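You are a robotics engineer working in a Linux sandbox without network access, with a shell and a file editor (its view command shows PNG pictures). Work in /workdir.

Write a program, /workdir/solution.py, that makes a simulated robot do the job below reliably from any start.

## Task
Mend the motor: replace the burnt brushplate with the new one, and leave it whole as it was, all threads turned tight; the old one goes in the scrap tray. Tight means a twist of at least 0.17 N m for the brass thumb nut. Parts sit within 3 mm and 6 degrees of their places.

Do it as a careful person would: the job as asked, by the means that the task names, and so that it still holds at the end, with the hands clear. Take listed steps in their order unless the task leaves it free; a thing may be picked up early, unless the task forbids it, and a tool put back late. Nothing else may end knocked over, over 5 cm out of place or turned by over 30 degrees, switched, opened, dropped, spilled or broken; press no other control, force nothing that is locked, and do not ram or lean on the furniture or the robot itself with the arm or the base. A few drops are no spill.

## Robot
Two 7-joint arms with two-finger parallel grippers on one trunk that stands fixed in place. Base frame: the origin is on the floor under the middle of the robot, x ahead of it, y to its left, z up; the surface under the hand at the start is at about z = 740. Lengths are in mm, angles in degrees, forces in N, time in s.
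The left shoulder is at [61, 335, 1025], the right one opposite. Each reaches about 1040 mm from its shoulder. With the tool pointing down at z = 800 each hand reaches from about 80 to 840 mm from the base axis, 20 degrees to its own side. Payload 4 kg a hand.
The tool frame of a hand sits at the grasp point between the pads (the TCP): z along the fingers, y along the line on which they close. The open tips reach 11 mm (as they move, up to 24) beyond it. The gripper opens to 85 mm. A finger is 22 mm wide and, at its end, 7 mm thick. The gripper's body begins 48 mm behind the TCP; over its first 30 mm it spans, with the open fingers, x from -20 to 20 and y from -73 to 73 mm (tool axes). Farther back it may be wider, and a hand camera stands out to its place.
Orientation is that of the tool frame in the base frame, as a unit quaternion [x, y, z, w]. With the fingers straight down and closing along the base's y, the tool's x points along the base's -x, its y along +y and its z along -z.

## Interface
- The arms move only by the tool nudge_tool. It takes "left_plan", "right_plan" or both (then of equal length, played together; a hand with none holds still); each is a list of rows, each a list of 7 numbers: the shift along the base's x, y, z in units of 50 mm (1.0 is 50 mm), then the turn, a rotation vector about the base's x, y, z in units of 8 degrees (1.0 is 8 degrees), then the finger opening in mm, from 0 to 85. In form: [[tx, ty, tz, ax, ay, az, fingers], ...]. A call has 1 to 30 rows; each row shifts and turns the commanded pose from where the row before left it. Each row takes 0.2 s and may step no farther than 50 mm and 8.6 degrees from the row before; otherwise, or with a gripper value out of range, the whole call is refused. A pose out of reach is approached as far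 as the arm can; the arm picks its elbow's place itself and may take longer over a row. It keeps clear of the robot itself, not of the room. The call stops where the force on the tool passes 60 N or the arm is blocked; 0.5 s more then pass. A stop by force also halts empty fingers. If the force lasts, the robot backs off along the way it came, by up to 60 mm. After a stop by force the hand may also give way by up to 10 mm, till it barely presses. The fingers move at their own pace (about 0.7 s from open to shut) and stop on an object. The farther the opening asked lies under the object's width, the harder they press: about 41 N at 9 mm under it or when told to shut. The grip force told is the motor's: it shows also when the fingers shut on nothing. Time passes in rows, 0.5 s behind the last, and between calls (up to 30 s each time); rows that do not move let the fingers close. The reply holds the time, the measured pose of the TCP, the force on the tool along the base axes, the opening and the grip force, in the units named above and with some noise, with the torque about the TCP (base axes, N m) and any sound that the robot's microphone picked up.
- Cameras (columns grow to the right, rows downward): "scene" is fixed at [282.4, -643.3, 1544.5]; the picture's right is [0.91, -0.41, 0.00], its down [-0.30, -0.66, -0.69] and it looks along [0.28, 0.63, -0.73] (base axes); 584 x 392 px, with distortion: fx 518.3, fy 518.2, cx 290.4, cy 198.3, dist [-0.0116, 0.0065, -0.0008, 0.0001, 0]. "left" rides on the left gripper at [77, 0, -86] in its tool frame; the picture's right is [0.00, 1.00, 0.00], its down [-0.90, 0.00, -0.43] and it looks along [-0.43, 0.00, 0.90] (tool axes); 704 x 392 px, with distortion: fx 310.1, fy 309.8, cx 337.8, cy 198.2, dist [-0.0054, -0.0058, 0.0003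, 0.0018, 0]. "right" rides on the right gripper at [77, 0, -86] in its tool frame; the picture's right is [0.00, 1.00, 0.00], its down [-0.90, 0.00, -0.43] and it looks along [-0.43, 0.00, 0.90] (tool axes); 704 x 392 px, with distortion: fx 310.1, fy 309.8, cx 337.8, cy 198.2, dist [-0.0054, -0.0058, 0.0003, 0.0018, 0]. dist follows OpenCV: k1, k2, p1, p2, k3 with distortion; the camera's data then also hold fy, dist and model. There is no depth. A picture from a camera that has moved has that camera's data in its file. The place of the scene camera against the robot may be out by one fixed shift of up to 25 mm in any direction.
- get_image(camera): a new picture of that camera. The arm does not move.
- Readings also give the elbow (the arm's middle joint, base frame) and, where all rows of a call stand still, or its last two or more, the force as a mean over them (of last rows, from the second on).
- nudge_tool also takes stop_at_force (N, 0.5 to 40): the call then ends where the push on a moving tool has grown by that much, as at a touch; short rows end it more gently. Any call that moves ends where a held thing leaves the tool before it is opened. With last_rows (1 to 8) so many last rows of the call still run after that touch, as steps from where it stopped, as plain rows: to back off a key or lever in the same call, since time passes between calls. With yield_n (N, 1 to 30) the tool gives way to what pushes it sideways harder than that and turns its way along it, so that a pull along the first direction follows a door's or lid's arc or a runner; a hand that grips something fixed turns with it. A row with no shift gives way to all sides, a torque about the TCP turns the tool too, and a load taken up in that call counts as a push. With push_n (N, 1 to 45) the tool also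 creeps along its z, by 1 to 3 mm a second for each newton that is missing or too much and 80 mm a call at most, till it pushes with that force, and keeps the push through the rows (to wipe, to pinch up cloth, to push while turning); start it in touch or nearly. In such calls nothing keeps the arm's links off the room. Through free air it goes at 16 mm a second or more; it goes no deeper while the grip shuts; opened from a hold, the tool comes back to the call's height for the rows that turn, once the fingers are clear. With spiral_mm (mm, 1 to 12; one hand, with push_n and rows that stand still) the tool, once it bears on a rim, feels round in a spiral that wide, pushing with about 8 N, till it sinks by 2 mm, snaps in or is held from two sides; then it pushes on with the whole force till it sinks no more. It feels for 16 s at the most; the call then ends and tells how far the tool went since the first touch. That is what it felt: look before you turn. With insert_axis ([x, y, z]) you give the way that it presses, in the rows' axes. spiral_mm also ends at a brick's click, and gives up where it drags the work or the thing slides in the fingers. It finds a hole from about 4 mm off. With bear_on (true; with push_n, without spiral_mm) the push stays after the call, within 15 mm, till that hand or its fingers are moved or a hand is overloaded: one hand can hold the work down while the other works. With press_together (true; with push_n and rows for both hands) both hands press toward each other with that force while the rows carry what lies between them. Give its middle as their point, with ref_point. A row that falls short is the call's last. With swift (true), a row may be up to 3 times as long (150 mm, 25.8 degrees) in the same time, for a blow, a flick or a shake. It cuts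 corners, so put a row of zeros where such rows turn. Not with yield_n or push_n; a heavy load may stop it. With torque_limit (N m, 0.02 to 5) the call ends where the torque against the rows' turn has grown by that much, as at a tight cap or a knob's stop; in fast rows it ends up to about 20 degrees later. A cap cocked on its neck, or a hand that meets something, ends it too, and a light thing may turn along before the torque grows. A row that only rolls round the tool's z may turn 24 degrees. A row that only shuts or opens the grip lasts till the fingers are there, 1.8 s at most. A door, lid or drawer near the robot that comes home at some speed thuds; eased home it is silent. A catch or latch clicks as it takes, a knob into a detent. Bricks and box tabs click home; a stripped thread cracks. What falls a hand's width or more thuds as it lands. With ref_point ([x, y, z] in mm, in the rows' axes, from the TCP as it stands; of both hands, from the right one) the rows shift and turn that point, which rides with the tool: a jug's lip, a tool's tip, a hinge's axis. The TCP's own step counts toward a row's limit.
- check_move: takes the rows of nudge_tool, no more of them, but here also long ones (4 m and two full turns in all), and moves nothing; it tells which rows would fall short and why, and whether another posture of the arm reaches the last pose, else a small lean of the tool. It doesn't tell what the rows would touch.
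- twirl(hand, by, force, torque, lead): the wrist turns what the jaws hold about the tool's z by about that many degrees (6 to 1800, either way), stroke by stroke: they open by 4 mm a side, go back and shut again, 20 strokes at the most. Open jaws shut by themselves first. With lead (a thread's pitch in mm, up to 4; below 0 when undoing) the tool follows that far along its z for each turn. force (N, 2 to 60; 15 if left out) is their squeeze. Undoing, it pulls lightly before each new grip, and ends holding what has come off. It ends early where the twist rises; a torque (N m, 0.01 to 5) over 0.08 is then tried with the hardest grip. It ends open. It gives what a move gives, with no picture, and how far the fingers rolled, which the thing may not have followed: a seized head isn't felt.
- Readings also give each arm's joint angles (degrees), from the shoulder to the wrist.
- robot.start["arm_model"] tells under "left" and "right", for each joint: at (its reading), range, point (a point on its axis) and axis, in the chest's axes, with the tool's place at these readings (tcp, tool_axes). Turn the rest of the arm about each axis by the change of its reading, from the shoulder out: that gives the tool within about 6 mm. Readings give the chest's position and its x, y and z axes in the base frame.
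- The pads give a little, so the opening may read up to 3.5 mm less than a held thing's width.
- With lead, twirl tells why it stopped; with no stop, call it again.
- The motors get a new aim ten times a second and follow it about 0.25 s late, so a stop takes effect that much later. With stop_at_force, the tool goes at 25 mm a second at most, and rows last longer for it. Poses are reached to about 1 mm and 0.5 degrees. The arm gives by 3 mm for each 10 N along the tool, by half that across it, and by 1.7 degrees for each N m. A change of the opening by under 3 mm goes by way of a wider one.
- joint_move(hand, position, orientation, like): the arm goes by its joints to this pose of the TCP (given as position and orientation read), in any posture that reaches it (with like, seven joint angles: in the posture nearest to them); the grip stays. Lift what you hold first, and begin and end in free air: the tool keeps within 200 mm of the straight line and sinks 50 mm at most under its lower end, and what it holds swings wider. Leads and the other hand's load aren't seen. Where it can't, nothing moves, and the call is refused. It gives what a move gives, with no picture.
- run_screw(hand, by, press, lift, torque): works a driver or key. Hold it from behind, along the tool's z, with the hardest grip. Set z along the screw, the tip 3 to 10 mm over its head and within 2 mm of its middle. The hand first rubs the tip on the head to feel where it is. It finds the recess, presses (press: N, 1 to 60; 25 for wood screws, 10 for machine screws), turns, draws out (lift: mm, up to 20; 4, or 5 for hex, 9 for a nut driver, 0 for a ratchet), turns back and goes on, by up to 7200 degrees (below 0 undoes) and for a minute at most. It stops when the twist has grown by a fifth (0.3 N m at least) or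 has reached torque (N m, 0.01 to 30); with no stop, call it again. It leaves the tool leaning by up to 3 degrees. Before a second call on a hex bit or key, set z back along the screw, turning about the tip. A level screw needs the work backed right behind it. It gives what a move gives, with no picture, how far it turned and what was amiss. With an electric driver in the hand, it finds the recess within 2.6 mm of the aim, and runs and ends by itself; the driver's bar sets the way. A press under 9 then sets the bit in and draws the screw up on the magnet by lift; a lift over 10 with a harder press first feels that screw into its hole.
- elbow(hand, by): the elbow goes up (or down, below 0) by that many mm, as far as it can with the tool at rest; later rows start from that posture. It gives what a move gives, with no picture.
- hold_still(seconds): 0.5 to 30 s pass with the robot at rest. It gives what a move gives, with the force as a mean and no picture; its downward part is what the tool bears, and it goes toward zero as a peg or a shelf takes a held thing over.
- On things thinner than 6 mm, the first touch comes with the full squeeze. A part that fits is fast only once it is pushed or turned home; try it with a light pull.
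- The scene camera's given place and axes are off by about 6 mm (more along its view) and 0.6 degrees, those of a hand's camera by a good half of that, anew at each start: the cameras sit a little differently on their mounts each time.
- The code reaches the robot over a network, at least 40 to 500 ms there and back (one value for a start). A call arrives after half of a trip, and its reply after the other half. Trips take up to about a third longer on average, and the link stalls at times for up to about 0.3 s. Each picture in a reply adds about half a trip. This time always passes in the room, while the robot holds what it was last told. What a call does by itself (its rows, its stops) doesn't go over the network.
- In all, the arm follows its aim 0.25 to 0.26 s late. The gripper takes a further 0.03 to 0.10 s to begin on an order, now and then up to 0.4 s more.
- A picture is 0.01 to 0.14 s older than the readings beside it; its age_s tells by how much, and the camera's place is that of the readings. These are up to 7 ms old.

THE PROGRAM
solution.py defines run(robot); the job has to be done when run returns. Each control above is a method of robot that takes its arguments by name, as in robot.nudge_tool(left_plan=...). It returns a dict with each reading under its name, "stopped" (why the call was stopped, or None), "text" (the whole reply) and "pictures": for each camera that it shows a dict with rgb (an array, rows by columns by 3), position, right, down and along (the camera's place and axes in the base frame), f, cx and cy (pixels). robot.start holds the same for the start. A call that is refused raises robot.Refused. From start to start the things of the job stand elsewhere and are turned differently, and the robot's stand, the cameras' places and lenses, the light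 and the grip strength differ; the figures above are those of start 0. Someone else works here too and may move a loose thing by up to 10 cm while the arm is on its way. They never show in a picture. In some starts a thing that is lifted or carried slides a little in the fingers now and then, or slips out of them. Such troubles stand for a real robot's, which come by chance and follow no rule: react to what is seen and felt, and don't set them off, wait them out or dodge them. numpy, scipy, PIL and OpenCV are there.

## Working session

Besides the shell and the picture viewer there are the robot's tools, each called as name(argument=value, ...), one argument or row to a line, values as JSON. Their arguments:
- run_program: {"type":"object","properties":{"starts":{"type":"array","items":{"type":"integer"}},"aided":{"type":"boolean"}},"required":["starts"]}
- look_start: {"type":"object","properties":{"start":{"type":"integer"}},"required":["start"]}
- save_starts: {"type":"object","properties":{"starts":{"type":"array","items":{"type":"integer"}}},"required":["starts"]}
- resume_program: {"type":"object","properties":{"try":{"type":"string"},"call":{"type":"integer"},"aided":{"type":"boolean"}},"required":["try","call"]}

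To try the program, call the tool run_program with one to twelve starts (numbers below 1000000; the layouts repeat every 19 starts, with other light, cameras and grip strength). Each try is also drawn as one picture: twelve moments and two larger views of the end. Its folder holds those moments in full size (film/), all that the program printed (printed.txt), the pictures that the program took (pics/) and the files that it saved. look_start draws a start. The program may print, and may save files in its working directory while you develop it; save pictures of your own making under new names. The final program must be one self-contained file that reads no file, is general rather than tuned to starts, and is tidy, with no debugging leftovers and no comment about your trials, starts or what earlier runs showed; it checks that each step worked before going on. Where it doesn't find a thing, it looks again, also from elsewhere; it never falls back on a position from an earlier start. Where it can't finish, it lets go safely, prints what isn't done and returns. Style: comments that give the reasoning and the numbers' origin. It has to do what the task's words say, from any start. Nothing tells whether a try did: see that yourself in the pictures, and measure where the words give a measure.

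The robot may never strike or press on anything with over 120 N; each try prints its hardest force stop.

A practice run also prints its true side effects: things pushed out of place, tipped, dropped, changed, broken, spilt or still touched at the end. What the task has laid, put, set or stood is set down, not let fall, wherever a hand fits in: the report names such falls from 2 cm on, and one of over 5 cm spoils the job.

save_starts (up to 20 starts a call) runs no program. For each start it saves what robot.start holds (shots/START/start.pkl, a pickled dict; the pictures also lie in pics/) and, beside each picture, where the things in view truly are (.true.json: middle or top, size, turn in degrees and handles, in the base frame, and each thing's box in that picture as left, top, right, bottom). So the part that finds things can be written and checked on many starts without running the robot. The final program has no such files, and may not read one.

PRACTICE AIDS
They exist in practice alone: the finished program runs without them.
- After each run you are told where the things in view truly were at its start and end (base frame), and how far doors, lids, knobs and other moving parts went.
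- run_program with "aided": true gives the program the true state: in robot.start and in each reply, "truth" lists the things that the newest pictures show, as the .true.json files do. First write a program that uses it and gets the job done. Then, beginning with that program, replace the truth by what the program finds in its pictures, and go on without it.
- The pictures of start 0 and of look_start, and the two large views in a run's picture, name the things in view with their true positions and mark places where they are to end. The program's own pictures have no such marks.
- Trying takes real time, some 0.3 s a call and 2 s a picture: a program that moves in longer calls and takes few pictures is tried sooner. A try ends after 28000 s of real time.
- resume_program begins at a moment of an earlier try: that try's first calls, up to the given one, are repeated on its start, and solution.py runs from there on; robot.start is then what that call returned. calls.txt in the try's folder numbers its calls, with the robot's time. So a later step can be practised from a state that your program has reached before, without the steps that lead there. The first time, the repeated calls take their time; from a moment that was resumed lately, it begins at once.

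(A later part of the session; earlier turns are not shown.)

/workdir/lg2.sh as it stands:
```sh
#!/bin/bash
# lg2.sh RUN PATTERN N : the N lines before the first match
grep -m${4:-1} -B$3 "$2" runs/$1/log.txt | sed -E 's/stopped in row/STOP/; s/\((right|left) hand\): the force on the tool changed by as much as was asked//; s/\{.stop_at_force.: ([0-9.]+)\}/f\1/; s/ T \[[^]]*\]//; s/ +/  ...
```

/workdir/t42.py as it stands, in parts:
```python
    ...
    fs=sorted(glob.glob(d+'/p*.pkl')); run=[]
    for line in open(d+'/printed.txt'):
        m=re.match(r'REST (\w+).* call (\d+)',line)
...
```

View /workdir/runs/040_start125/film.png

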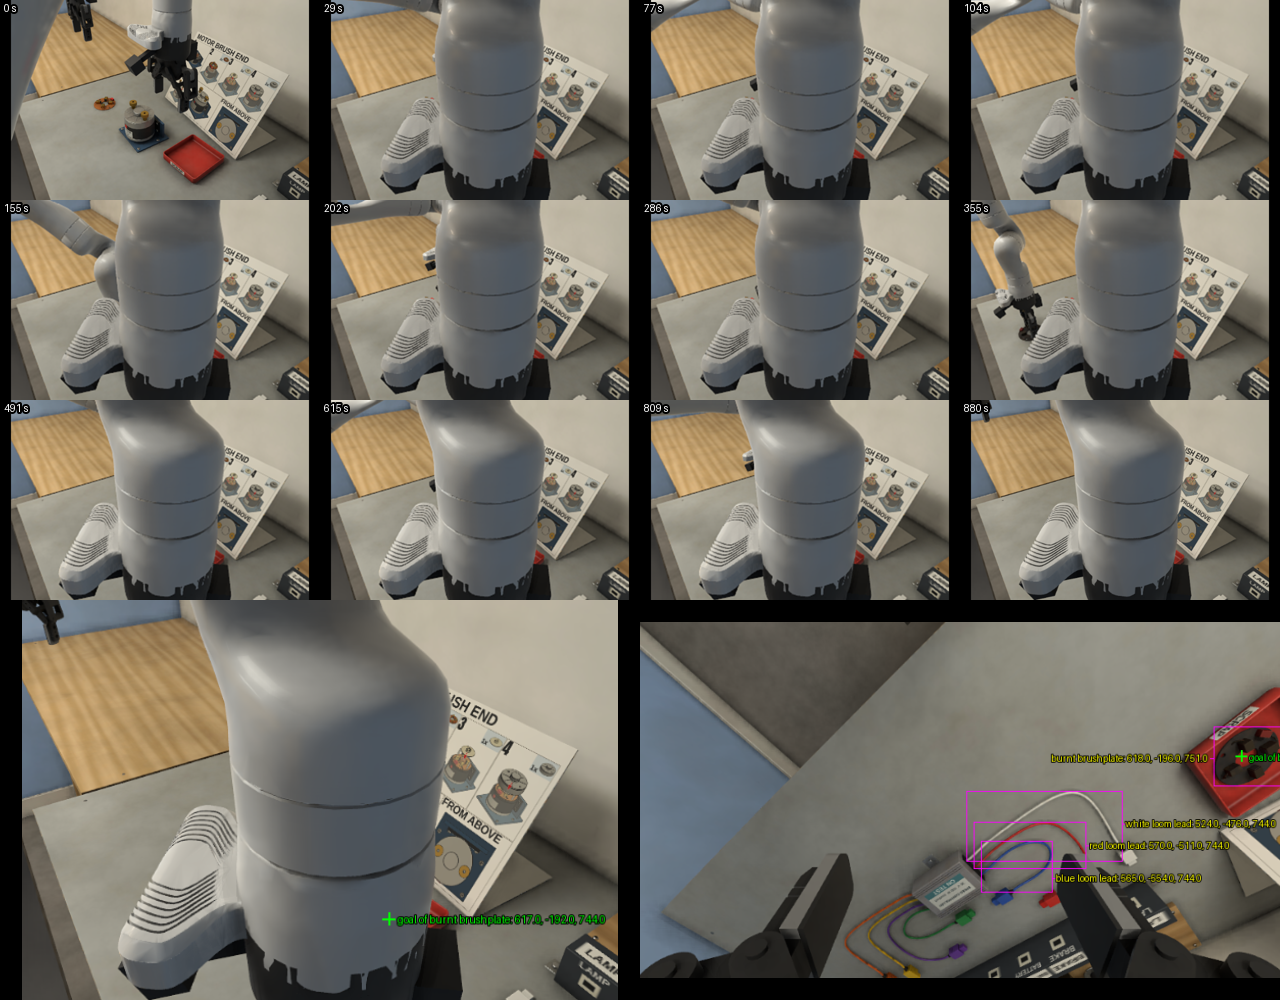

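```bash
cd /workdir && ./lg2.sh 040_start121 "stops short" 34; grep -E "twirl|feel_height" runs/040_start125/log.txt | cut -c1-60,200-420
```

```text
[206 447.1] nudge r 5 [396.4 138.1 805.4] d [ 1.2 -2.6 0.2] [ 4.4 -0.2 -0.1] F [-0.3, 1.0, 0.8] gap 84.9 0.1 J7 [ 75. 21. 57. 116.]
[206 447.1] > confirm new brushplate
[207 447.1] picture confirm
[207 447.1] < confirm new brushplate: est [395.3 140.5 740. ] 49.8 0.0 truth []
[207 447.1] > grip new brushplate
[208 448.5] nudge r 2 [396. 139.4 805.9] d [ 0.7 -1.1 0.6] [ 4.8 -0.2 -0.1] F [0.4, 1.1, -0.1] gap 79.9 0.0 J7 [ 75. 21. 57. 116.]
[209 450.6] nudge r 7 f6.0 [395.1 140.1 774.7] d [-0.2 -0.4 1.1] [ 4.8 -0.2 -0.1] F [0.1, -0.8, 0.3] gap 79.9 0.1 J7 [ 76. 22. 54. 115.]
[210 451.7] nudge r 2 [395.9 141.3 775.1] d [0.6 0.8 1.5] [ 4.8 -0.2 -0.1] F [0.1, 0.4, 0.7] gap 79.9 0.1 J7 [ 75. 22. 54. 115.]
[211 452.8] nudge r 2 [396. 141.3 775.2] d [0.7 0.7 1.5] [ 4.8 -0.2 -0.1] F [0.1, -0.3, -1.2] gap 79.9 0.0 J7 [ 75. 22. 54. 115.]
[212 454.2] nudge r 4 f6.0 [394.9 141.6 761.1] d [-0.4 1.1 -0.1] [ 4.8 -0.2 -0.1] F [-0.1, -0.7, 0.9] gap 79.9 0.0 J7 [ 76. 22. 52. 115.]
[213 456.0] nudge r 1 [394.9 141.6 761.4] d [-0.2 0.6 0.2] [ 4.8 -0.1 -0.1] F [0.0, -0.3, -0.5] gap 67.9 40.1 J7 [ 76. 22. 52. 115.]
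[214 457.1] nudge r 2 [394.9 141.5 761.4] d [-0.2 0.5 0.2] [ 4.8 -0.1 -0.1] F [0.4, -0.5, 0.0] gap 67.9 40.2 J7 [ 76. 22. 52. 115.]
[214 457.1] > lift new brushplate
[215 458.6] nudge r 4 f20.0 [395.5 140.5 775.5] d [ 0.4 -0.5 0.3] [ 4.7 -0.1 -0.1] F [0.1, 0.7, 0.3] gap 67.9 40.3 J7 [ 76. 22. 54. 115.]
[216 460.5] nudge r 6 [397.1 140. 910.5] d [ 1.8 -0.8 0.5] [ 4.8 -0.2 -0.1] F [-1.1, 0.4, -0.8] gap 67.9 40.0 J7 [ 68. 18. 71. 119.]
[216 460.5] > thread new brushplate
[217 462.7] nudge r 7 [583.9 -50. 910.4] d [-1.1 -0.1 0.4] [-44.4 -0.1 -0.1] F [0.0, -0.5, -1.0] gap 67.9 40.2 J7 [ 64. 10. 72. 101.]
[217 462.7] > measure_hold new brushplate
[218 462.7] picture measure_hold
[218 462.7] < measure_hold held [ 0.1 0.2 21.4] [-45.3 0.2 0. ] new brushplate: est [583.9 -49.8 889. ] 0.9 0.1 truth []
[219 464.7] nudge r 5 [583.9 -50. 874.8] d [-1. 0.1 0.4] [-44.3 -0.1 -0. ] F [-0.6, -0.5, 0.1] gap 67.9 40.5 J7 [ 67. 11. 67. 101.]
[220 467.0] nudge r 8 f4.0 [585.4 -50. 863.2] d [ 0.5 0.1 -0.2] [-44.8 -0.1 -0. ] F [0.1, 0.0, -1.5] gap 67.9 40.3 J7 [ 67. 10. 65. 101.]
[221 470.7] nudge r 15 f7.0 [585.3 -49.3 840.5] d [0.2 0.8 6.6] [-44.8 -0.3 0. ] F [0.5, 0.3, -0.4] gap 67.9 41.0 J7 [ 69. 10. 62. 101.] STOP 15 
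[222 471.9] nudge r 3 [584.4 -49.6 840.4] d [-0.8 0.2 -0.1] [-44.8 -0.3 0. ] F [-0.7, 0.7, -0.3] gap 67.9 40.1 J7 [ 69. 10. 62. 101.]
[223 473.0] nudge r 2 [584.4 -49.6 840.4] d [-0.7 0. -0.6] [-44.8 -0.3 0. ] F [-0.4, 0.4, 0.1] gap 67.9 40.6 J7 [ 69. 10. 62. 101.]
[224 474.7] nudge r 4 f9.0 [585.6 -48.9 840.5] d [0.6 0.7 6.6] [-44.8 -0.3 0. ] F [0.2, -0.5, 0.7] gap 67.9 40.9 J7 [ 68. 10. 62. 101.] STOP 4 
[225 476.0] nudge r 3 [584.3 -49.3 840.6] d [-1. 0. 0.1] [-44.8 -0.3 0. ] F [0.8, -0.4, 0.0] gap 67.9 40.4 J7 [ 69. 10. 62. 101.]
[226 477.1] nudge r 2 [585.5 -49. 840.5] d [ 0.1 0.4 -0.5] [-44.8 -0.3 0. ] F [-0.4, 0.2, 0.7] gap 67.9 40.1 J7 [ 68. 10. 62. 101.]
[227 478.9] nudge r 4 f12.0 [585.5 -48.9 840.5] d [0.1 0.5 6.6] [-44.8 -0.3 0. ] F [0.1, 0.2, -0.2] gap 67.9 41.1 J7 [ 68. 10. 62. 101.] STOP 4 
[228 480.2] nudge r 3 [585.5 -48.9 840.5] d [0. 0.3 0. ] [-44.8 -0.3 0. ] F [-0.4, -1.1, -0.1] gap 67.9 39.9 J7 [ 68. 10. 62. 101.]
[229 481.3] nudge r 2 [585.7 -49.9 841.1] d [ 0.3 -0.5 0.1] [-44.8 -0.3 -0.1] F [0.5, 0.3, -0.1] gap 67.9 40.2 J7 [ 68. 10. 62. 101.]
[230 482.8] nudge r 4 f15.0 [585.7 -49.5 840.3] d [ 0.3 -0. 6.4] [-44.9 -0.3 0. ] F [-2.6, -2.7, 11.7] gap 67.9 40.2 J7 [ 68. 10. 62. 101.]
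[231 484.1] nudge r 3 [585.7 -49.5 840.3] d [ 0.3 -0. 6.4] [-44.9 -0.3 0. ] F [-0.8, -1.1, 8.8] gap 67.9 41.1 J7 [ 69. 10. 62. 100.]
[232 485.1] nudge r 2 [585.6 -49.4 840.3] d [0.4 0.3 5.9] [-44.9 -0.3 0. ] F [-1.4, 0.5, 7.6] gap 67.9 40.6 J7 [ 69. 10. 62. 101.]
[232 485.1] TROUBLE the new brushplate stops short of its seat
[ 14   23.6]   > feel_height
[ 18   30.4]   < feel_height -0.2
[319  652.8]   > feel_height
[323  659.4]   < feel_height -0.2
[332  681.9]    twirl l 0 {'hand': 'left', 'by': 120, 'forcegap 37.4 0.1 J7 [ 66. -28.  72. -25.] fingers rolled: 2.0 strokes: 2 stopped: the twist at the wrist rose to the torque asked for
[335  696.6]    twirl l 0 {'hand': 'left', 'by': 120, 'forcep 37.3 0.2 J7 [ 66. -27.  71. -25.] fingers rolled: 2.0 strokes: 2 stopped: the twist at the wrist rose to the torque asked for
[382  826.0]   > feel_height
[386  832.8]   < feel_height -0.1
[395  855.9]    twirl l 0 {'hand': 'left', 'by': 120, 'force7.1 0.0 J7 [ 78. -24.  65. -11.] fingers rolled: 17.0 strokes: 2 stopped: the twist at the wrist rose to the torque asked for
[398  872.0]    twirl l 0 {'hand': 'left', 'by': 120, 'force7.2 0.1 J7 [ 78. -30.  67.   2.] fingers rolled: 21.0 strokes: 2 stopped: the twist at the wrist rose to the torque asked for
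```

```bash
cd /workdir && for r in 026 027 028 029 030 031 032 033 034 035 040; do for d in runs/${r}_*; do [ -f $d/printed.txt ] && grep -H -E "^(find|measure|take off|see how|put the|fit the|screw on|Not done|stand back)" $d/printed.txt; done; done | sed 's#runs/##; s#/printed.txt##' | cut -c1-170 | grep -E "^(026|028|029|030|035|040)"; grep -l "stops short" runs/*/printed.txt
```

```text
028_start0:take off the right nut: test drop at [ -90. -110.  170.]
028_start0:take off the left nut: test drop at [-105.   32.  170.]
028_start0:take off the cover: test drop at [-52.   8. 170.]
028_start0:take off the cover: the cover is not seen where it should be
028_start0:take off the cover: the cover is not seen where it should be
028_start0:take off the cover: the cover is not seen where it should be
028_start0:take off the cover: the cover is not seen where it should be
028_start0:take off the cover: the cover is not seen where it should be
028_start0:take off the cover: the cover was not found
028_start0:take off the cover: the cover is not seen where it should be
028_start0:take off the cover: the cover is not seen where it should be
028_start0:take off the cover: the cover is not seen where it should be
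028_start0:take off the cover: the cover is not seen where it should be
028_start0:Not done: take off the cover, and all that follows it.
028_start1:take off the right nut: test drop at [-110.   90.  170.]
028_start1:take off the left nut: test drop at [-70.   4. 170.]
028_start1:take off the cover: test drop at [-164.   -9.  170.]
028_start1:take off the insulating disc: test drop at [-82. -64. 170.]
028_start1:put the burnt brushplate in the scrap tray: test drop at [-22. -38. 200.]
028_start1:put the burnt brushplate in the scrap tray: the burnt brushplate is not seen where it should be
028_start1:put the burnt brushplate in the scrap tray: the burnt brushplate is not seen where it should be
028_start1:put the burnt brushplate in the scrap tray: the burnt brushplate is not seen where it should be
028_start1:put the burnt brushplate in the scrap tray: the burnt brushplate is not seen where it should be
028_start1:put the burnt brushplate in the scrap tray: the burnt brushplate is not seen where it should be
028_start1:put the burnt brushplate in the scrap tray: the burnt brushplate is not seen where it should be
028_start1:put the burnt brushplate in the scrap tray: the burnt brushplate is not seen where it should be
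028_start1:put the burnt brushplate in the scrap tray: the burnt brushplate is not seen where it should be
028_start1:put the burnt brushplate in the scrap tray: the burnt brushplate is not seen where it should be
028_start1:put the burnt brushplate in the scrap tray: the burnt brushplate is not seen where it should be
028_start1:Not done: put the burnt brushplate in the scrap tray, and all that follows it.
028_start11:take off the right nut: test drop at [-84. -78. 170.]
028_start11:take off the left nut: test drop at [-82.  77. 170.]
028_start11:take off the cover: test drop at [-180.   10.  170.]
028_start11:take off the insulating disc: test drop at [-36.  47. 170.]
028_start11:put the burnt brushplate in the scrap tray: test drop at [-150.  160.  170.]
028_start11:put the burnt brushplate in the scrap tray: test drop at [  84. -155.  176.]
028_start11:fit the new brushplate: test drop at [-18. 167. 170.]
028_start11:fit the insulating disc: the fingers met something on the way down to the insulating disc
028_start11:fit the insulating disc: the fingers met something on the way down to the insulating disc
028_start11:fit the insulating disc: the fingers met something on the way down to the insulating disc
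028_start11:fit the insulating disc: the fingers met something on the way down to the insulating disc
028_start11:fit the insulating disc: the fingers met something on the way down to the insulating disc
028_start11:fit the insulating disc: the fingers met something on the way down to the insulating disc
028_start11:fit the insulating disc: the fingers met something on the way down to the insulating disc
028_start11:fit the insulating disc: the fingers met something on the way down to the insulating disc
028_start11:fit the insulating disc: the fingers met something on the way down to the insulating disc
028_start11:fit the insulating disc: the fingers met something on the way down to the insulating disc
028_start11:fit the insulating disc: the fingers met something on the way down to the insulating disc
028_start11:Not done: fit the insulating disc, and all that follows it.
028_start2:take off the right nut: test drop at [-80. -76. 170.]
028_start2:take off the left nut: test drop at [-110.   90.  170.]
028_start2:take off the cover: test drop at [-180.  -10.  170.]
028_start2:take off the insulating disc: test drop at [-145. -127.  170.]
028_start2:put the burnt brushplate in the scrap tray: test drop at [-240.  130.  170.]
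028_start2:put the burnt brushplate in the scrap tray: test drop at [ -11. -125.  188.]
028_start2:put the burnt brushplate in the scrap tray: the burnt brushplate has slipped out of the fingers
028_start2:put the burnt brushplate in the scrap tray: right arm stopped in row 30 (right hand): the held thing left the tool
028_start2:fit the new brushplate: test drop at [-40. 183. 170.]
028_start2:fit the insulating disc: test drop at [  0.   0. 170.]
028_start2:fit the insulating disc: the insulating disc is not seen where it should be
028_start2:fit the insulating disc: the insulating disc is not seen where it should be
028_start2:fit the insulating disc: the insulating disc was not found
028_start2:fit the insulating disc: there is no room for the hand at the insulating disc
028_start2:fit the insulating disc: the insulating disc is not seen where it should be
028_start2:fit the insulating disc: the insulating disc is not seen where it should be
028_start2:fit the insulating disc: the insulating disc was not found
028_start2:fit the insulating disc: the insulating disc is not seen where it should be
028_start2:fit the insulating disc: the insulating disc was not found
028_start2:fit the insulating disc: the insulating disc is not seen where it should be
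028_start2:Not done: fit the insulating disc, and all that follows it.
028_start3:take off the right nut: test drop at [-110.  -90.  170.]
028_start3:take off the left nut: test drop at [-140.  -20.  170.]
028_start3:take off the cover: test drop at [-28. 109. 170.]
028_start3:take off the insulating disc: test drop at [-33.  65. 170.]
028_start3:take off the insulating disc: the insulating disc was not found
028_start3:take off the insulating disc: the insulating disc was not found
028_start3:take off the insulating disc: the insulating disc was not found
028_start3:take off the insulating disc: the insulating disc was not found
028_start3:take off the insulating disc: the insulating disc was not found
028_start3:take off the insulating disc: the insulating disc was not found
028_start3:take off the insulating disc: the insulating disc was not found
028_start3:take off the insulating disc: the insulating disc was not found
028_start3:take off the insulating disc: the insulating disc was not found
028_start3:take off the insulating disc: the insulating disc was not found
028_start3:Not done: take off the insulating disc, and all that follows it.
028_start5:take off the right nut: test drop at [-110.  -90.  170.]
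028_start5:take off the left nut: test drop at [-110.  -90.  170.]
028_start5:take off the cover: test drop at [-108.   38.  170.]
028_start5:take off the insulating disc: test drop at [-30. -33. 170.]
028_start5:put the burnt brushplate in the scrap tray: test drop at [  14. -267.  170.]
028_start5:put the burnt brushplate in the scrap tray: test drop at [  26. -110.  194.]
028_start5:put the burnt brushplate in the scrap tray: the fingers met something on the way down to the burnt brushplate
028_start5:put the burnt brushplate in the scrap tray: the fingers met something on the way down to the burnt brushplate
028_start5:put the burnt brushplate in the scrap tray: the burnt brushplate is not seen where it should be
028_start5:fit the new brushplate: test drop at [  0.  -0. 170.]
028_start5:fit the new brushplate: the new brushplate was not found
028_start5:fit the new brushplate: the new brushplate was not found
028_start5:fit the new brushplate: the new brushplate was not found
028_start5:fit the new brushplate: the new brushplate was not found
028_start5:fit the new brushplate: the new brushplate was not found
028_start5:fit the new brushplate: the new brushplate was not found
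028_start5:fit the new brushplate: the new brushplate was not found
028_start5:fit the new brushplate: the new brushplate was not found
028_start5:fit the new brushplate: the new brushplate was not found
028_start5:fit the new brushplate: the new brushplate was not found
028_start5:Not done: fit the new brushplate, and all that follows it.
028_start6:take off the right nut: test drop at [-73. -73. 170.]
028_start6:take off the left nut: test drop at [-110.  -90.  170.]
028_start6:take off the cover: test drop at [-147.    8.  170.]
028_start6:take off the insulating disc: test drop at [-180. -120.  170.]
028_start6:put the burnt brushplate in the scrap tray: test drop at [ -33. -143.  188.]
028_start6:put the burnt brushplate in the scrap tray: the fingers met something on the way down to the burnt brushplate
028_start6:put the burnt brushplate in the scrap tray: the fingers met something on the way down to the burnt brushplate
028_start6:put the burnt brushplate in the scrap tray: the fingers met something on the way down to the burnt brushplate
028_start6:put the burnt brushplate in the scrap tray: the fingers met something on the way down to the burnt brushplate
028_start6:put the burnt brushplate in the scrap tray: the fingers met something on the way down to the burnt brushplate
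028_start6:put the burnt brushplate in the scrap tray: the fingers met something on the way down to the burnt brushplate
028_start6:put the burnt brushplate in the scrap tray: the fingers met something on the way down to the burnt brushplate
028_start6:put the burnt brushplate in the scrap tray: the fingers met something on the way down to the burnt brushplate
028_start6:put the burnt brushplate in the scrap tray: the fingers met something on the way down to the burnt brushplate
028_start6:put the burnt brushplate in the scrap tray: the fingers met something on the way down to the burnt brushplate
028_start6:Not done: put the burnt brushplate in the scrap tray, and all that follows it.
028_start8:take off the right nut: test drop at [-73. -73. 170.]
028_start8:take off the left nut: test drop at [-140.  -10.  170.]
028_start8:take off the cover: test drop at [-140.  -25.  170.]
028_start8:take off the insulating disc: test drop at [-200. -130.  170.]
028_start8:put the burnt brushplate in the scrap tray: test drop at [ -19. -267.  170.]
028_start8:put the burnt brushplate in the scrap tray: the fingers met something on the way down to the burnt brushplate
028_start8:put the burnt brushplate in the scrap tray: the fingers met something on the way down to the burnt brushplate
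028_start8:put the burnt brushplate in the scrap tray: test drop at [ -17. -266.  170.]
028_start8:fit the new brushplate: test drop at [  0.  -0. 170.]
028_start8:fit the new brushplate: the new brushplate was not found
028_start8:fit the new brushplate: the new brushplate is not seen where it should be
028_start8:fit the new brushplate: the new brushplate is not seen where it should be
028_start8:fit the new brushplate: the new brushplate is not seen where it should be
028_start8:fit the new brushplate: the new brushplate was not found
028_start8:fit the new brushplate: the new brushplate is not seen where it should be
028_start8:fit the new brushplate: the new brushplate was not found
028_start8:fit the new brushplate: the new brushplate is not seen where it should be
028_start8:fit the new brushplate: the new brushplate is not seen where it should be
028_start8:fit the new brushplate: the new brushplate is not seen where it should be
028_start8:Not done: fit the new brushplate, and all that follows it.
030_start103:take off the right nut: the right nut has slipped out of the fingers
030_start103:take off the cover: the cover has slipped out of the fingers
030_start103:fit the new brushplate: right arm stopped in row 6 (right hand): the held thing left the tool
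030_start97:take off the right nut: left arm stopped in row 1 (left hand): the held thing left the tool
030_start97:put the burnt brushplate in the scrap tray: left arm stopped in row 9 (left hand): the held thing left the tool
030_start97:screw on the left nut: the left nut has slipped out of the fingers
035_start105:screw on the left nut: the left nut is not seen where it should be
035_start107:take off the right nut: the right nut has slipped out of the fingers
035_start107:screw on the right nut: the right nut does not stay upright
035_start107:screw on the right nut: right arm stopped in row 6 (right hand): the held thing left the tool
035_start107:screw on the right nut: the right nut has slipped out of the fingers
035_start107:screw on the right nut: the right nut does not stay upright
035_start107:screw on the right nut: right arm stopped in row 6 (right hand): the held thing left the tool
035_start107:screw on the right nut: right arm stopped in row 13 (right hand): the held thing left the tool
035_start110:take off the insulating disc: right arm stopped in row 8 (right hand): the held thing left the tool
040_start116:take off the cover: left arm stopped in row 3 (left hand): the held thing left the tool
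040_start118:put the burnt brushplate in the scrap tray: left arm stopped in row 3 (left hand): the held thing left the tool
040_start121:fit the new brushplate: the new brushplate stops short of its seat
040_start124:take off the insulating disc: left arm stopped in row 12 (left hand): the held thing left the tool
runs/024_start47/printed.txt
runs/040_start121/printed.txt
```

run_program(
  starts=[128,129,130,131,132,133,134,135,136,137,138,139],
)

```text
start 128: the program ran to its end; ended at 783 s after 363 calls; force stops 0; side effects: none; picture: runs/041_start128/film.png
truly, at the start (base frame, mm): new brushplate middle [441.0, 114.0, 747.0], turned 163.0 degrees; motor end cover middle [535.0, -50.0, 831.0], turned -90.0 degrees; brass thumb nut middle [535.0, -12.0, 850.0], turned -90.0 degrees; brass thumb nut middle [535.0, -88.0, 850.0], turned -90.0 degrees; scrap tray top [608.0, -300.0, 744.0], turned -86.0 degrees; scrap tray middle [608.0, -300.0, 752.0], turned -86.0 degrees; motor leaflet middle [757.0, 49.0, 873.0], turned -89.0 degrees; white loom lead middle [524.0, -526.0, 744.0]; white loom plug middle [669.0, -460.0, 748.0], turned -90.0 degrees; red loom lead middle [570.0, -561.0, 744.0]
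truly, at the end (base frame, mm): new brushplate middle [536.0, -50.0, 822.0], turned -90.0 degrees; motor end cover middle [535.0, -49.0, 831.0], turned -90.0 degrees; brass thumb nut middle [535.0, -12.0, 850.0], turned -85.0 degrees; brass thumb nut middle [535.0, -88.0, 850.0], turned -88.0 degrees; burnt brushplate middle [607.0, -302.0, 751.0], turned -60.0 degrees; scrap tray top [608.0, -300.0, 744.0], turned -86.0 degrees; white loom lead middle [524.0, -526.0, 744.0]; red loom lead middle [570.0, -561.0, 744.0]; blue loom lead middle [565.0, -604.0, 744.0]
calls 363 pictures 35 time 783.4

start 129: the program ran to its end; ended at 802 s after 361 calls; force stops 0; side effects: none; picture: runs/041_start129/film.png
truly, at the start (base frame, mm): new brushplate middle [425.0, 198.0, 747.0], turned 116.0 degrees; motor end cover middle [535.0, 50.0, 831.0], turned -90.0 degrees; brass thumb nut middle [535.0, 88.0, 850.0], turned -90.0 degrees; brass thumb nut middle [535.0, 12.0, 850.0], turned -90.0 degrees; scrap tray top [683.0, -179.0, 744.0], turned -84.0 degrees; motor leaflet middle [745.0, 138.0, 873.0], turned -94.0 degrees; scrap tray middle [683.0, -179.0, 752.0], turned -84.0 degrees; white loom lead middle [523.0, -426.0, 744.0]
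truly, at the end (base frame, mm): new brushplate middle [535.0, 51.0, 822.0], turned -91.0 degrees; motor end cover middle [535.0, 51.0, 831.0], turned -91.0 degrees; brass thumb nut middle [535.0, 88.0, 850.0], turned -80.0 degrees; brass thumb nut middle [535.0, 12.0, 850.0], turned -94.0 degrees; burnt brushplate middle [685.0, -181.0, 751.0], turned -45.0 degrees; scrap tray top [683.0, -179.0, 744.0], turned -84.0 degrees; white loom lead middle [523.0, -426.0, 744.0]; blue loom lead middle [564.0, -504.0, 744.0]; red loom lead middle [570.0, -462.0, 744.0]
calls 361 pictures 36 time 802.0

start 130: the program ran to its end; ended at 1813 s after 1075 calls; force stops 0; side effects: none; picture: runs/041_start130/film.png
truly, at the start (base frame, mm): new brushplate middle [541.0, 167.0, 747.0], turned -116.0 degrees; motor end cover middle [685.0, -50.0, 831.0], turned -90.0 degrees; brass thumb nut middle [685.0, -12.0, 850.0], turned -90.0 degrees; brass thumb nut middle [685.0, -88.0, 850.0], turned -90.0 degrees; scrap tray top [658.0, -313.0, 744.0], turned -107.0 degrees; scrap tray middle [658.0, -313.0, 752.0], turned -107.0 degrees
truly, at the end (base frame, mm): new brushplate middle [685.0, -49.0, 822.0], turned -91.0 degrees; motor end cover middle [685.0, -49.0, 831.0], turned -91.0 degrees; brass thumb nut middle [685.0, -12.0, 850.0], turned -93.0 degrees; brass thumb nut middle [685.0, -88.0, 850.0], turned -110.0 degrees; burnt brushplate middle [660.0, -317.0, 751.0], turned -60.0 degrees; scrap tray top [658.0, -313.0, 744.0], turned -107.0 degrees
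fit the insulating disc: the insulating disc does not go on
fit the insulating disc: the insulating disc does not go on
fit the insulating disc: the insulating disc does not go on
fit the insulating disc: the insulating disc does not go on
fit the insulating disc: the insulating disc does not go on
fit the cover: the cover is not seen in the fingers
fit the cover: the cover is not seen in the fingers
fit the cover: the cover is not seen in the fingers
fit the cover: the cover does not go on
fit the cover: the cover is not seen in the fingers
calls 1075 pictures 108 time 1812.8

start 131: the program ran to its end; ended at 1043 s after 402 calls; force stops 0; side effects: none; picture: runs/041_start131/film.png
truly, at the start (base frame, mm): new brushplate middle [658.0, 203.0, 747.0], turned -120.0 degrees; motor end cover middle [585.0, 0.0, 831.0], turned -90.0 degrees; brass thumb nut middle [585.0, 38.0, 850.0], turned -90.0 degrees; brass thumb nut middle [585.0, -38.0, 850.0], turned -90.0 degrees; scrap tray top [551.0, -255.0, 744.0], turned -55.0 degrees; scrap tray middle [551.0, -255.0, 752.0], turned -55.0 degrees; white loom lead middle [573.0, -476.0, 744.0]; motor leaflet middle [890.0, 98.0, 873.0], turned -78.0 degrees; white loom plug middle [719.0, -410.0, 748.0], turned -90.0 degrees; red loom lead middle [620.0, -512.0, 744.0]
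truly, at the end (base frame, mm): motor end cover middle [585.0, 0.0, 831.0], turned -91.0 degrees; brass thumb nut middle [585.0, 38.0, 850.0], turned -111.0 degrees; brass thumb nut middle [585.0, -38.0, 850.0], turned -83.0 degrees; burnt brushplate middle [550.0, -255.0, 751.0], turned -135.0 degrees; scrap tray top [551.0, -255.0, 744.0], turned -55.0 degrees; white loom lead middle [573.0, -476.0, 744.0]
calls 402 pictures 41 time 1043.2

start 132: the program ran to its end; ended at 825 s after 382 calls; force stops 0; side effects: none; picture: runs/041_start132/film.png
truly, at the start (base frame, mm): new brushplate middle [563.0, 96.0, 747.0], turned 73.0 degrees; motor end cover middle [585.0, -50.0, 831.0], turned -90.0 degrees; brass thumb nut middle [585.0, -12.0, 850.0], turned -90.0 degrees; brass thumb nut middle [585.0, -88.0, 850.0], turned -90.0 degrees; scrap tray top [620.0, -313.0, 744.0], turned -91.0 degrees; scrap tray middle [620.0, -313.0, 752.0], turned -91.0 degrees; motor leaflet middle [811.0, 46.0, 873.0], turned -84.0 degrees
truly, at the end (base frame, mm): new brushplate middle [584.0, -50.0, 822.0], turned -90.0 degrees; motor end cover middle [585.0, -50.0, 831.0], turned -91.0 degrees; brass thumb nut middle [585.0, -12.0, 850.0], turned -132.0 degrees; brass thumb nut middle [585.0, -88.0, 850.0], turned -102.0 degrees; burnt brushplate middle [622.0, -315.0, 751.0], turned -60.0 degrees; scrap tray top [620.0, -313.0, 744.0], turned -91.0 degrees; white loom lead middle [573.0, -526.0, 744.0]
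take off the left nut: the left nut has slipped out of the fingers
calls 382 pictures 39 time 824.7

start 133: the program ran to its end; ended at 832 s after 352 calls; force stops 0; side effects: none; picture: runs/041_start133/film.png
truly, at the start (base frame, mm): new brushplate middle [519.0, 130.0, 747.0], turned -38.0 degrees; motor end cover middle [635.0, -50.0, 831.0], turned -90.0 degrees; brass thumb nut middle [635.0, -12.0, 850.0], turned -90.0 degrees; brass thumb nut middle [635.0, -88.0, 850.0], turned -90.0 degrees; scrap tray top [656.0, -320.0, 744.0], turned -116.0 degrees; scrap tray middle [656.0, -320.0, 752.0], turned -116.0 degrees
truly, at the end (base frame, mm): new brushplate middle [635.0, -50.0, 822.0], turned -90.0 degrees; motor end cover middle [635.0, -50.0, 831.0], turned -91.0 degrees; brass thumb nut middle [635.0, -12.0, 850.0], turned -87.0 degrees; brass thumb nut middle [635.0, -88.0, 850.0], turned -96.0 degrees; burnt brushplate middle [658.0, -323.0, 751.0], turned -60.0 degrees; scrap tray top [656.0, -320.0, 744.0], turned -116.0 degrees
calls 352 pictures 34 time 831.8

start 134: the program ran to its end; ended at 788 s after 362 calls; force stops 0; side effects: none; picture: runs/041_start134/film.png
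truly, at the start (base frame, mm): new brushplate middle [534.0, 190.0, 747.0], turned -143.0 degrees; motor end cover middle [585.0, 0.0, 831.0], turned -90.0 degrees; brass thumb nut middle [585.0, 38.0, 850.0], turned -90.0 degrees; brass thumb nut middle [585.0, -38.0, 850.0], turned -90.0 degrees; scrap tray top [563.0, -226.0, 744.0], turned -90.0 degrees; scrap tray middle [563.0, -226.0, 752.0], turned -90.0 degrees; white loom lead middle [573.0, -476.0, 744.0]; white loom plug middle [719.0, -410.0, 748.0], turned -90.0 degrees; red loom lead middle [620.0, -512.0, 744.0]; blue loom lead middle [614.0, -554.0, 744.0]
truly, at the end (base frame, mm): new brushplate middle [586.0, 0.0, 822.0], turned -90.0 degrees; motor end cover middle [585.0, 0.0, 831.0], turned -91.0 degrees; brass thumb nut middle [585.0, 38.0, 850.0], turned -84.0 degrees; brass thumb nut middle [585.0, -38.0, 850.0], turned -88.0 degrees; burnt brushplate middle [566.0, -230.0, 751.0], turned -45.0 degrees; scrap tray top [563.0, -226.0, 744.0], turned -90.0 degrees; white loom lead middle [573.0, -476.0, 744.0]
calls 362 pictures 35 time 787.8

start 135: the program ran to its end; ended at 961 s after 406 calls; force stops 0; side effects: none; picture: runs/041_start135/film.png
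truly, at the start (base frame, mm): new brushplate middle [591.0, 251.0, 747.0], turned 69.0 degrees; motor end cover middle [635.0, 50.0, 831.0], turned -90.0 degrees; brass thumb nut middle [635.0, 88.0, 850.0], turned -90.0 degrees; brass thumb nut middle [635.0, 12.0, 850.0], turned -90.0 degrees; scrap tray top [624.0, -188.0, 744.0], turned -89.0 degrees; scrap tray middle [624.0, -188.0, 752.0], turned -89.0 degrees
truly, at the end (base frame, mm): motor end cover middle [636.0, 50.0, 831.0], turned -90.0 degrees; brass thumb nut middle [635.0, 88.0, 850.0], turned -169.0 degrees; brass thumb nut middle [635.0, 12.0, 850.0], turned -116.0 degrees; burnt brushplate middle [627.0, -188.0, 751.0], turned -135.0 degrees; scrap tray top [624.0, -188.0, 744.0], turned -89.0 degrees
fit the insulating disc: the insulating disc is not seen where it should be
calls 406 pictures 44 time 960.7

start 136: the program ran to its end; ended at 781 s after 359 calls; force stops 0; side effects: none; picture: runs/041_start136/film.png
truly, at the start (base frame, mm): new brushplate middle [430.0, 82.0, 747.0], turned -2.0 degrees; motor end cover middle [585.0, -50.0, 831.0], turned -90.0 degrees; brass thumb nut middle [585.0, -12.0, 850.0], turned -90.0 degrees; brass thumb nut middle [585.0, -88.0, 850.0], turned -90.0 degrees; scrap tray top [513.0, -309.0, 744.0], turned -74.0 degrees; scrap tray middle [513.0, -309.0, 752.0], turned -74.0 degrees; white loom lead middle [574.0, -526.0, 744.0]; white loom plug middle [719.0, -460.0, 748.0], turned -90.0 degrees
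truly, at the end (base frame, mm): new brushplate middle [585.0, -50.0, 822.0], turned -91.0 degrees; motor end cover middle [585.0, -49.0, 831.0], turned -91.0 degrees; brass thumb nut middle [585.0, -12.0, 850.0], turned -88.0 degrees; brass thumb nut middle [585.0, -88.0, 850.0], turned -91.0 degrees; burnt brushplate middle [515.0, -308.0, 751.0], turned -60.0 degrees; scrap tray top [513.0, -309.0, 744.0], turned -74.0 degrees; white loom lead middle [574.0, -526.0, 744.0]; scrap tray middle [513.0, -309.0, 752.0], turned -74.0 degrees
calls 359 pictures 34 time 780.8

start 137: the program ran to its end; ended at 1071 s after 428 calls; force stops 0; side effects: none; picture: runs/041_start137/film.png
truly, at the start (base frame, mm): new brushplate middle [607.0, 261.0, 747.0], turned 163.0 degrees; motor end cover middle [635.0, 100.0, 831.0], turned -90.0 degrees; brass thumb nut middle [635.0, 138.0, 850.0], turned -90.0 degrees; brass thumb nut middle [635.0, 62.0, 850.0], turned -90.0 degrees; scrap tray top [719.0, -152.0, 744.0], turned -111.0 degrees; scrap tray middle [719.0, -152.0, 752.0], turned -111.0 degrees
truly, at the end (base frame, mm): motor end cover middle [635.0, 100.0, 831.0], turned -90.0 degrees; brass thumb nut middle [635.0, 138.0, 850.0], turned -101.0 degrees; brass thumb nut middle [635.0, 62.0, 850.0], turned -109.0 degrees; burnt brushplate middle [718.0, -155.0, 751.0], turned -135.0 degrees; scrap tray top [719.0, -152.0, 744.0], turned -111.0 degrees
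fit the cover: left arm stopped in row 5 (left hand): the held thing left the tool
calls 428 pictures 46 time 1070.7

start 138: the program ran to its end; ended at 995 s after 433 calls; force stops 0; side effects: none; picture: runs/041_start138/film.png
truly, at the start (base frame, mm): new brushplate middle [534.0, 171.0, 747.0], turned -150.0 degrees; motor end cover middle [635.0, -50.0, 831.0], turned -90.0 degrees; brass thumb nut middle [635.0, -12.0, 850.0], turned -90.0 degrees; brass thumb nut middle [635.0, -88.0, 850.0], turned -90.0 degrees; scrap tray top [649.0, -314.0, 744.0], turned -55.0 degrees
truly, at the end (base frame, mm): new brushplate middle [636.0, -51.0, 822.0], turned -90.0 degrees; motor end cover middle [636.0, -50.0, 831.0], turned -90.0 degrees; brass thumb nut middle [635.0, -12.0, 850.0], turned -91.0 degrees; brass thumb nut middle [635.0, -88.0, 850.0], turned -95.0 degrees; burnt brushplate middle [648.0, -318.0, 751.0], turned -60.0 degrees; scrap tray top [649.0, -314.0, 744.0], turned -55.0 degrees
take off the cover: right arm stopped in row 11 (right hand): the held thing left the tool
take off the cover: right arm stopped in row 1 (right hand): the held thing left the tool
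calls 433 pictures 41 time 995.4

start 139: the program ran to its end; ended at 831 s after 376 calls; force stops 0; side effects: none; picture: runs/041_start139/film.png
truly, at the start (base frame, mm): new brushplate middle [527.0, 149.0, 747.0], turned -72.0 degrees; motor end cover middle [585.0, 0.0, 831.0], turned -90.0 degrees; brass thumb nut middle [585.0, 38.0, 850.0], turned -90.0 degrees; brass thumb nut middle [585.0, -38.0, 850.0], turned -90.0 degrees; scrap tray top [551.0, -255.0, 744.0], turned -94.0 degrees; scrap tray middle [551.0, -255.0, 752.0], turned -94.0 degrees; motor leaflet middle [829.0, 63.0, 873.0], turned -89.0 degrees
truly, at the end (base frame, mm): new brushplate middle [585.0, 0.0, 822.0], turned -90.0 degrees; motor end cover middle [585.0, 0.0, 831.0], turned -90.0 degrees; brass thumb nut middle [585.0, 38.0, 850.0], turned 134.0 degrees; brass thumb nut middle [585.0, -38.0, 850.0], turned -90.0 degrees; burnt brushplate middle [552.0, -257.0, 751.0], turned -45.0 degrees; scrap tray top [551.0, -255.0, 744.0], turned -94.0 degrees; white loom lead middle [573.0, -476.0, 744.0]
take off the left nut: the left nut has slipped out of the fingers
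calls 376 pictures 35 time 830.5
```

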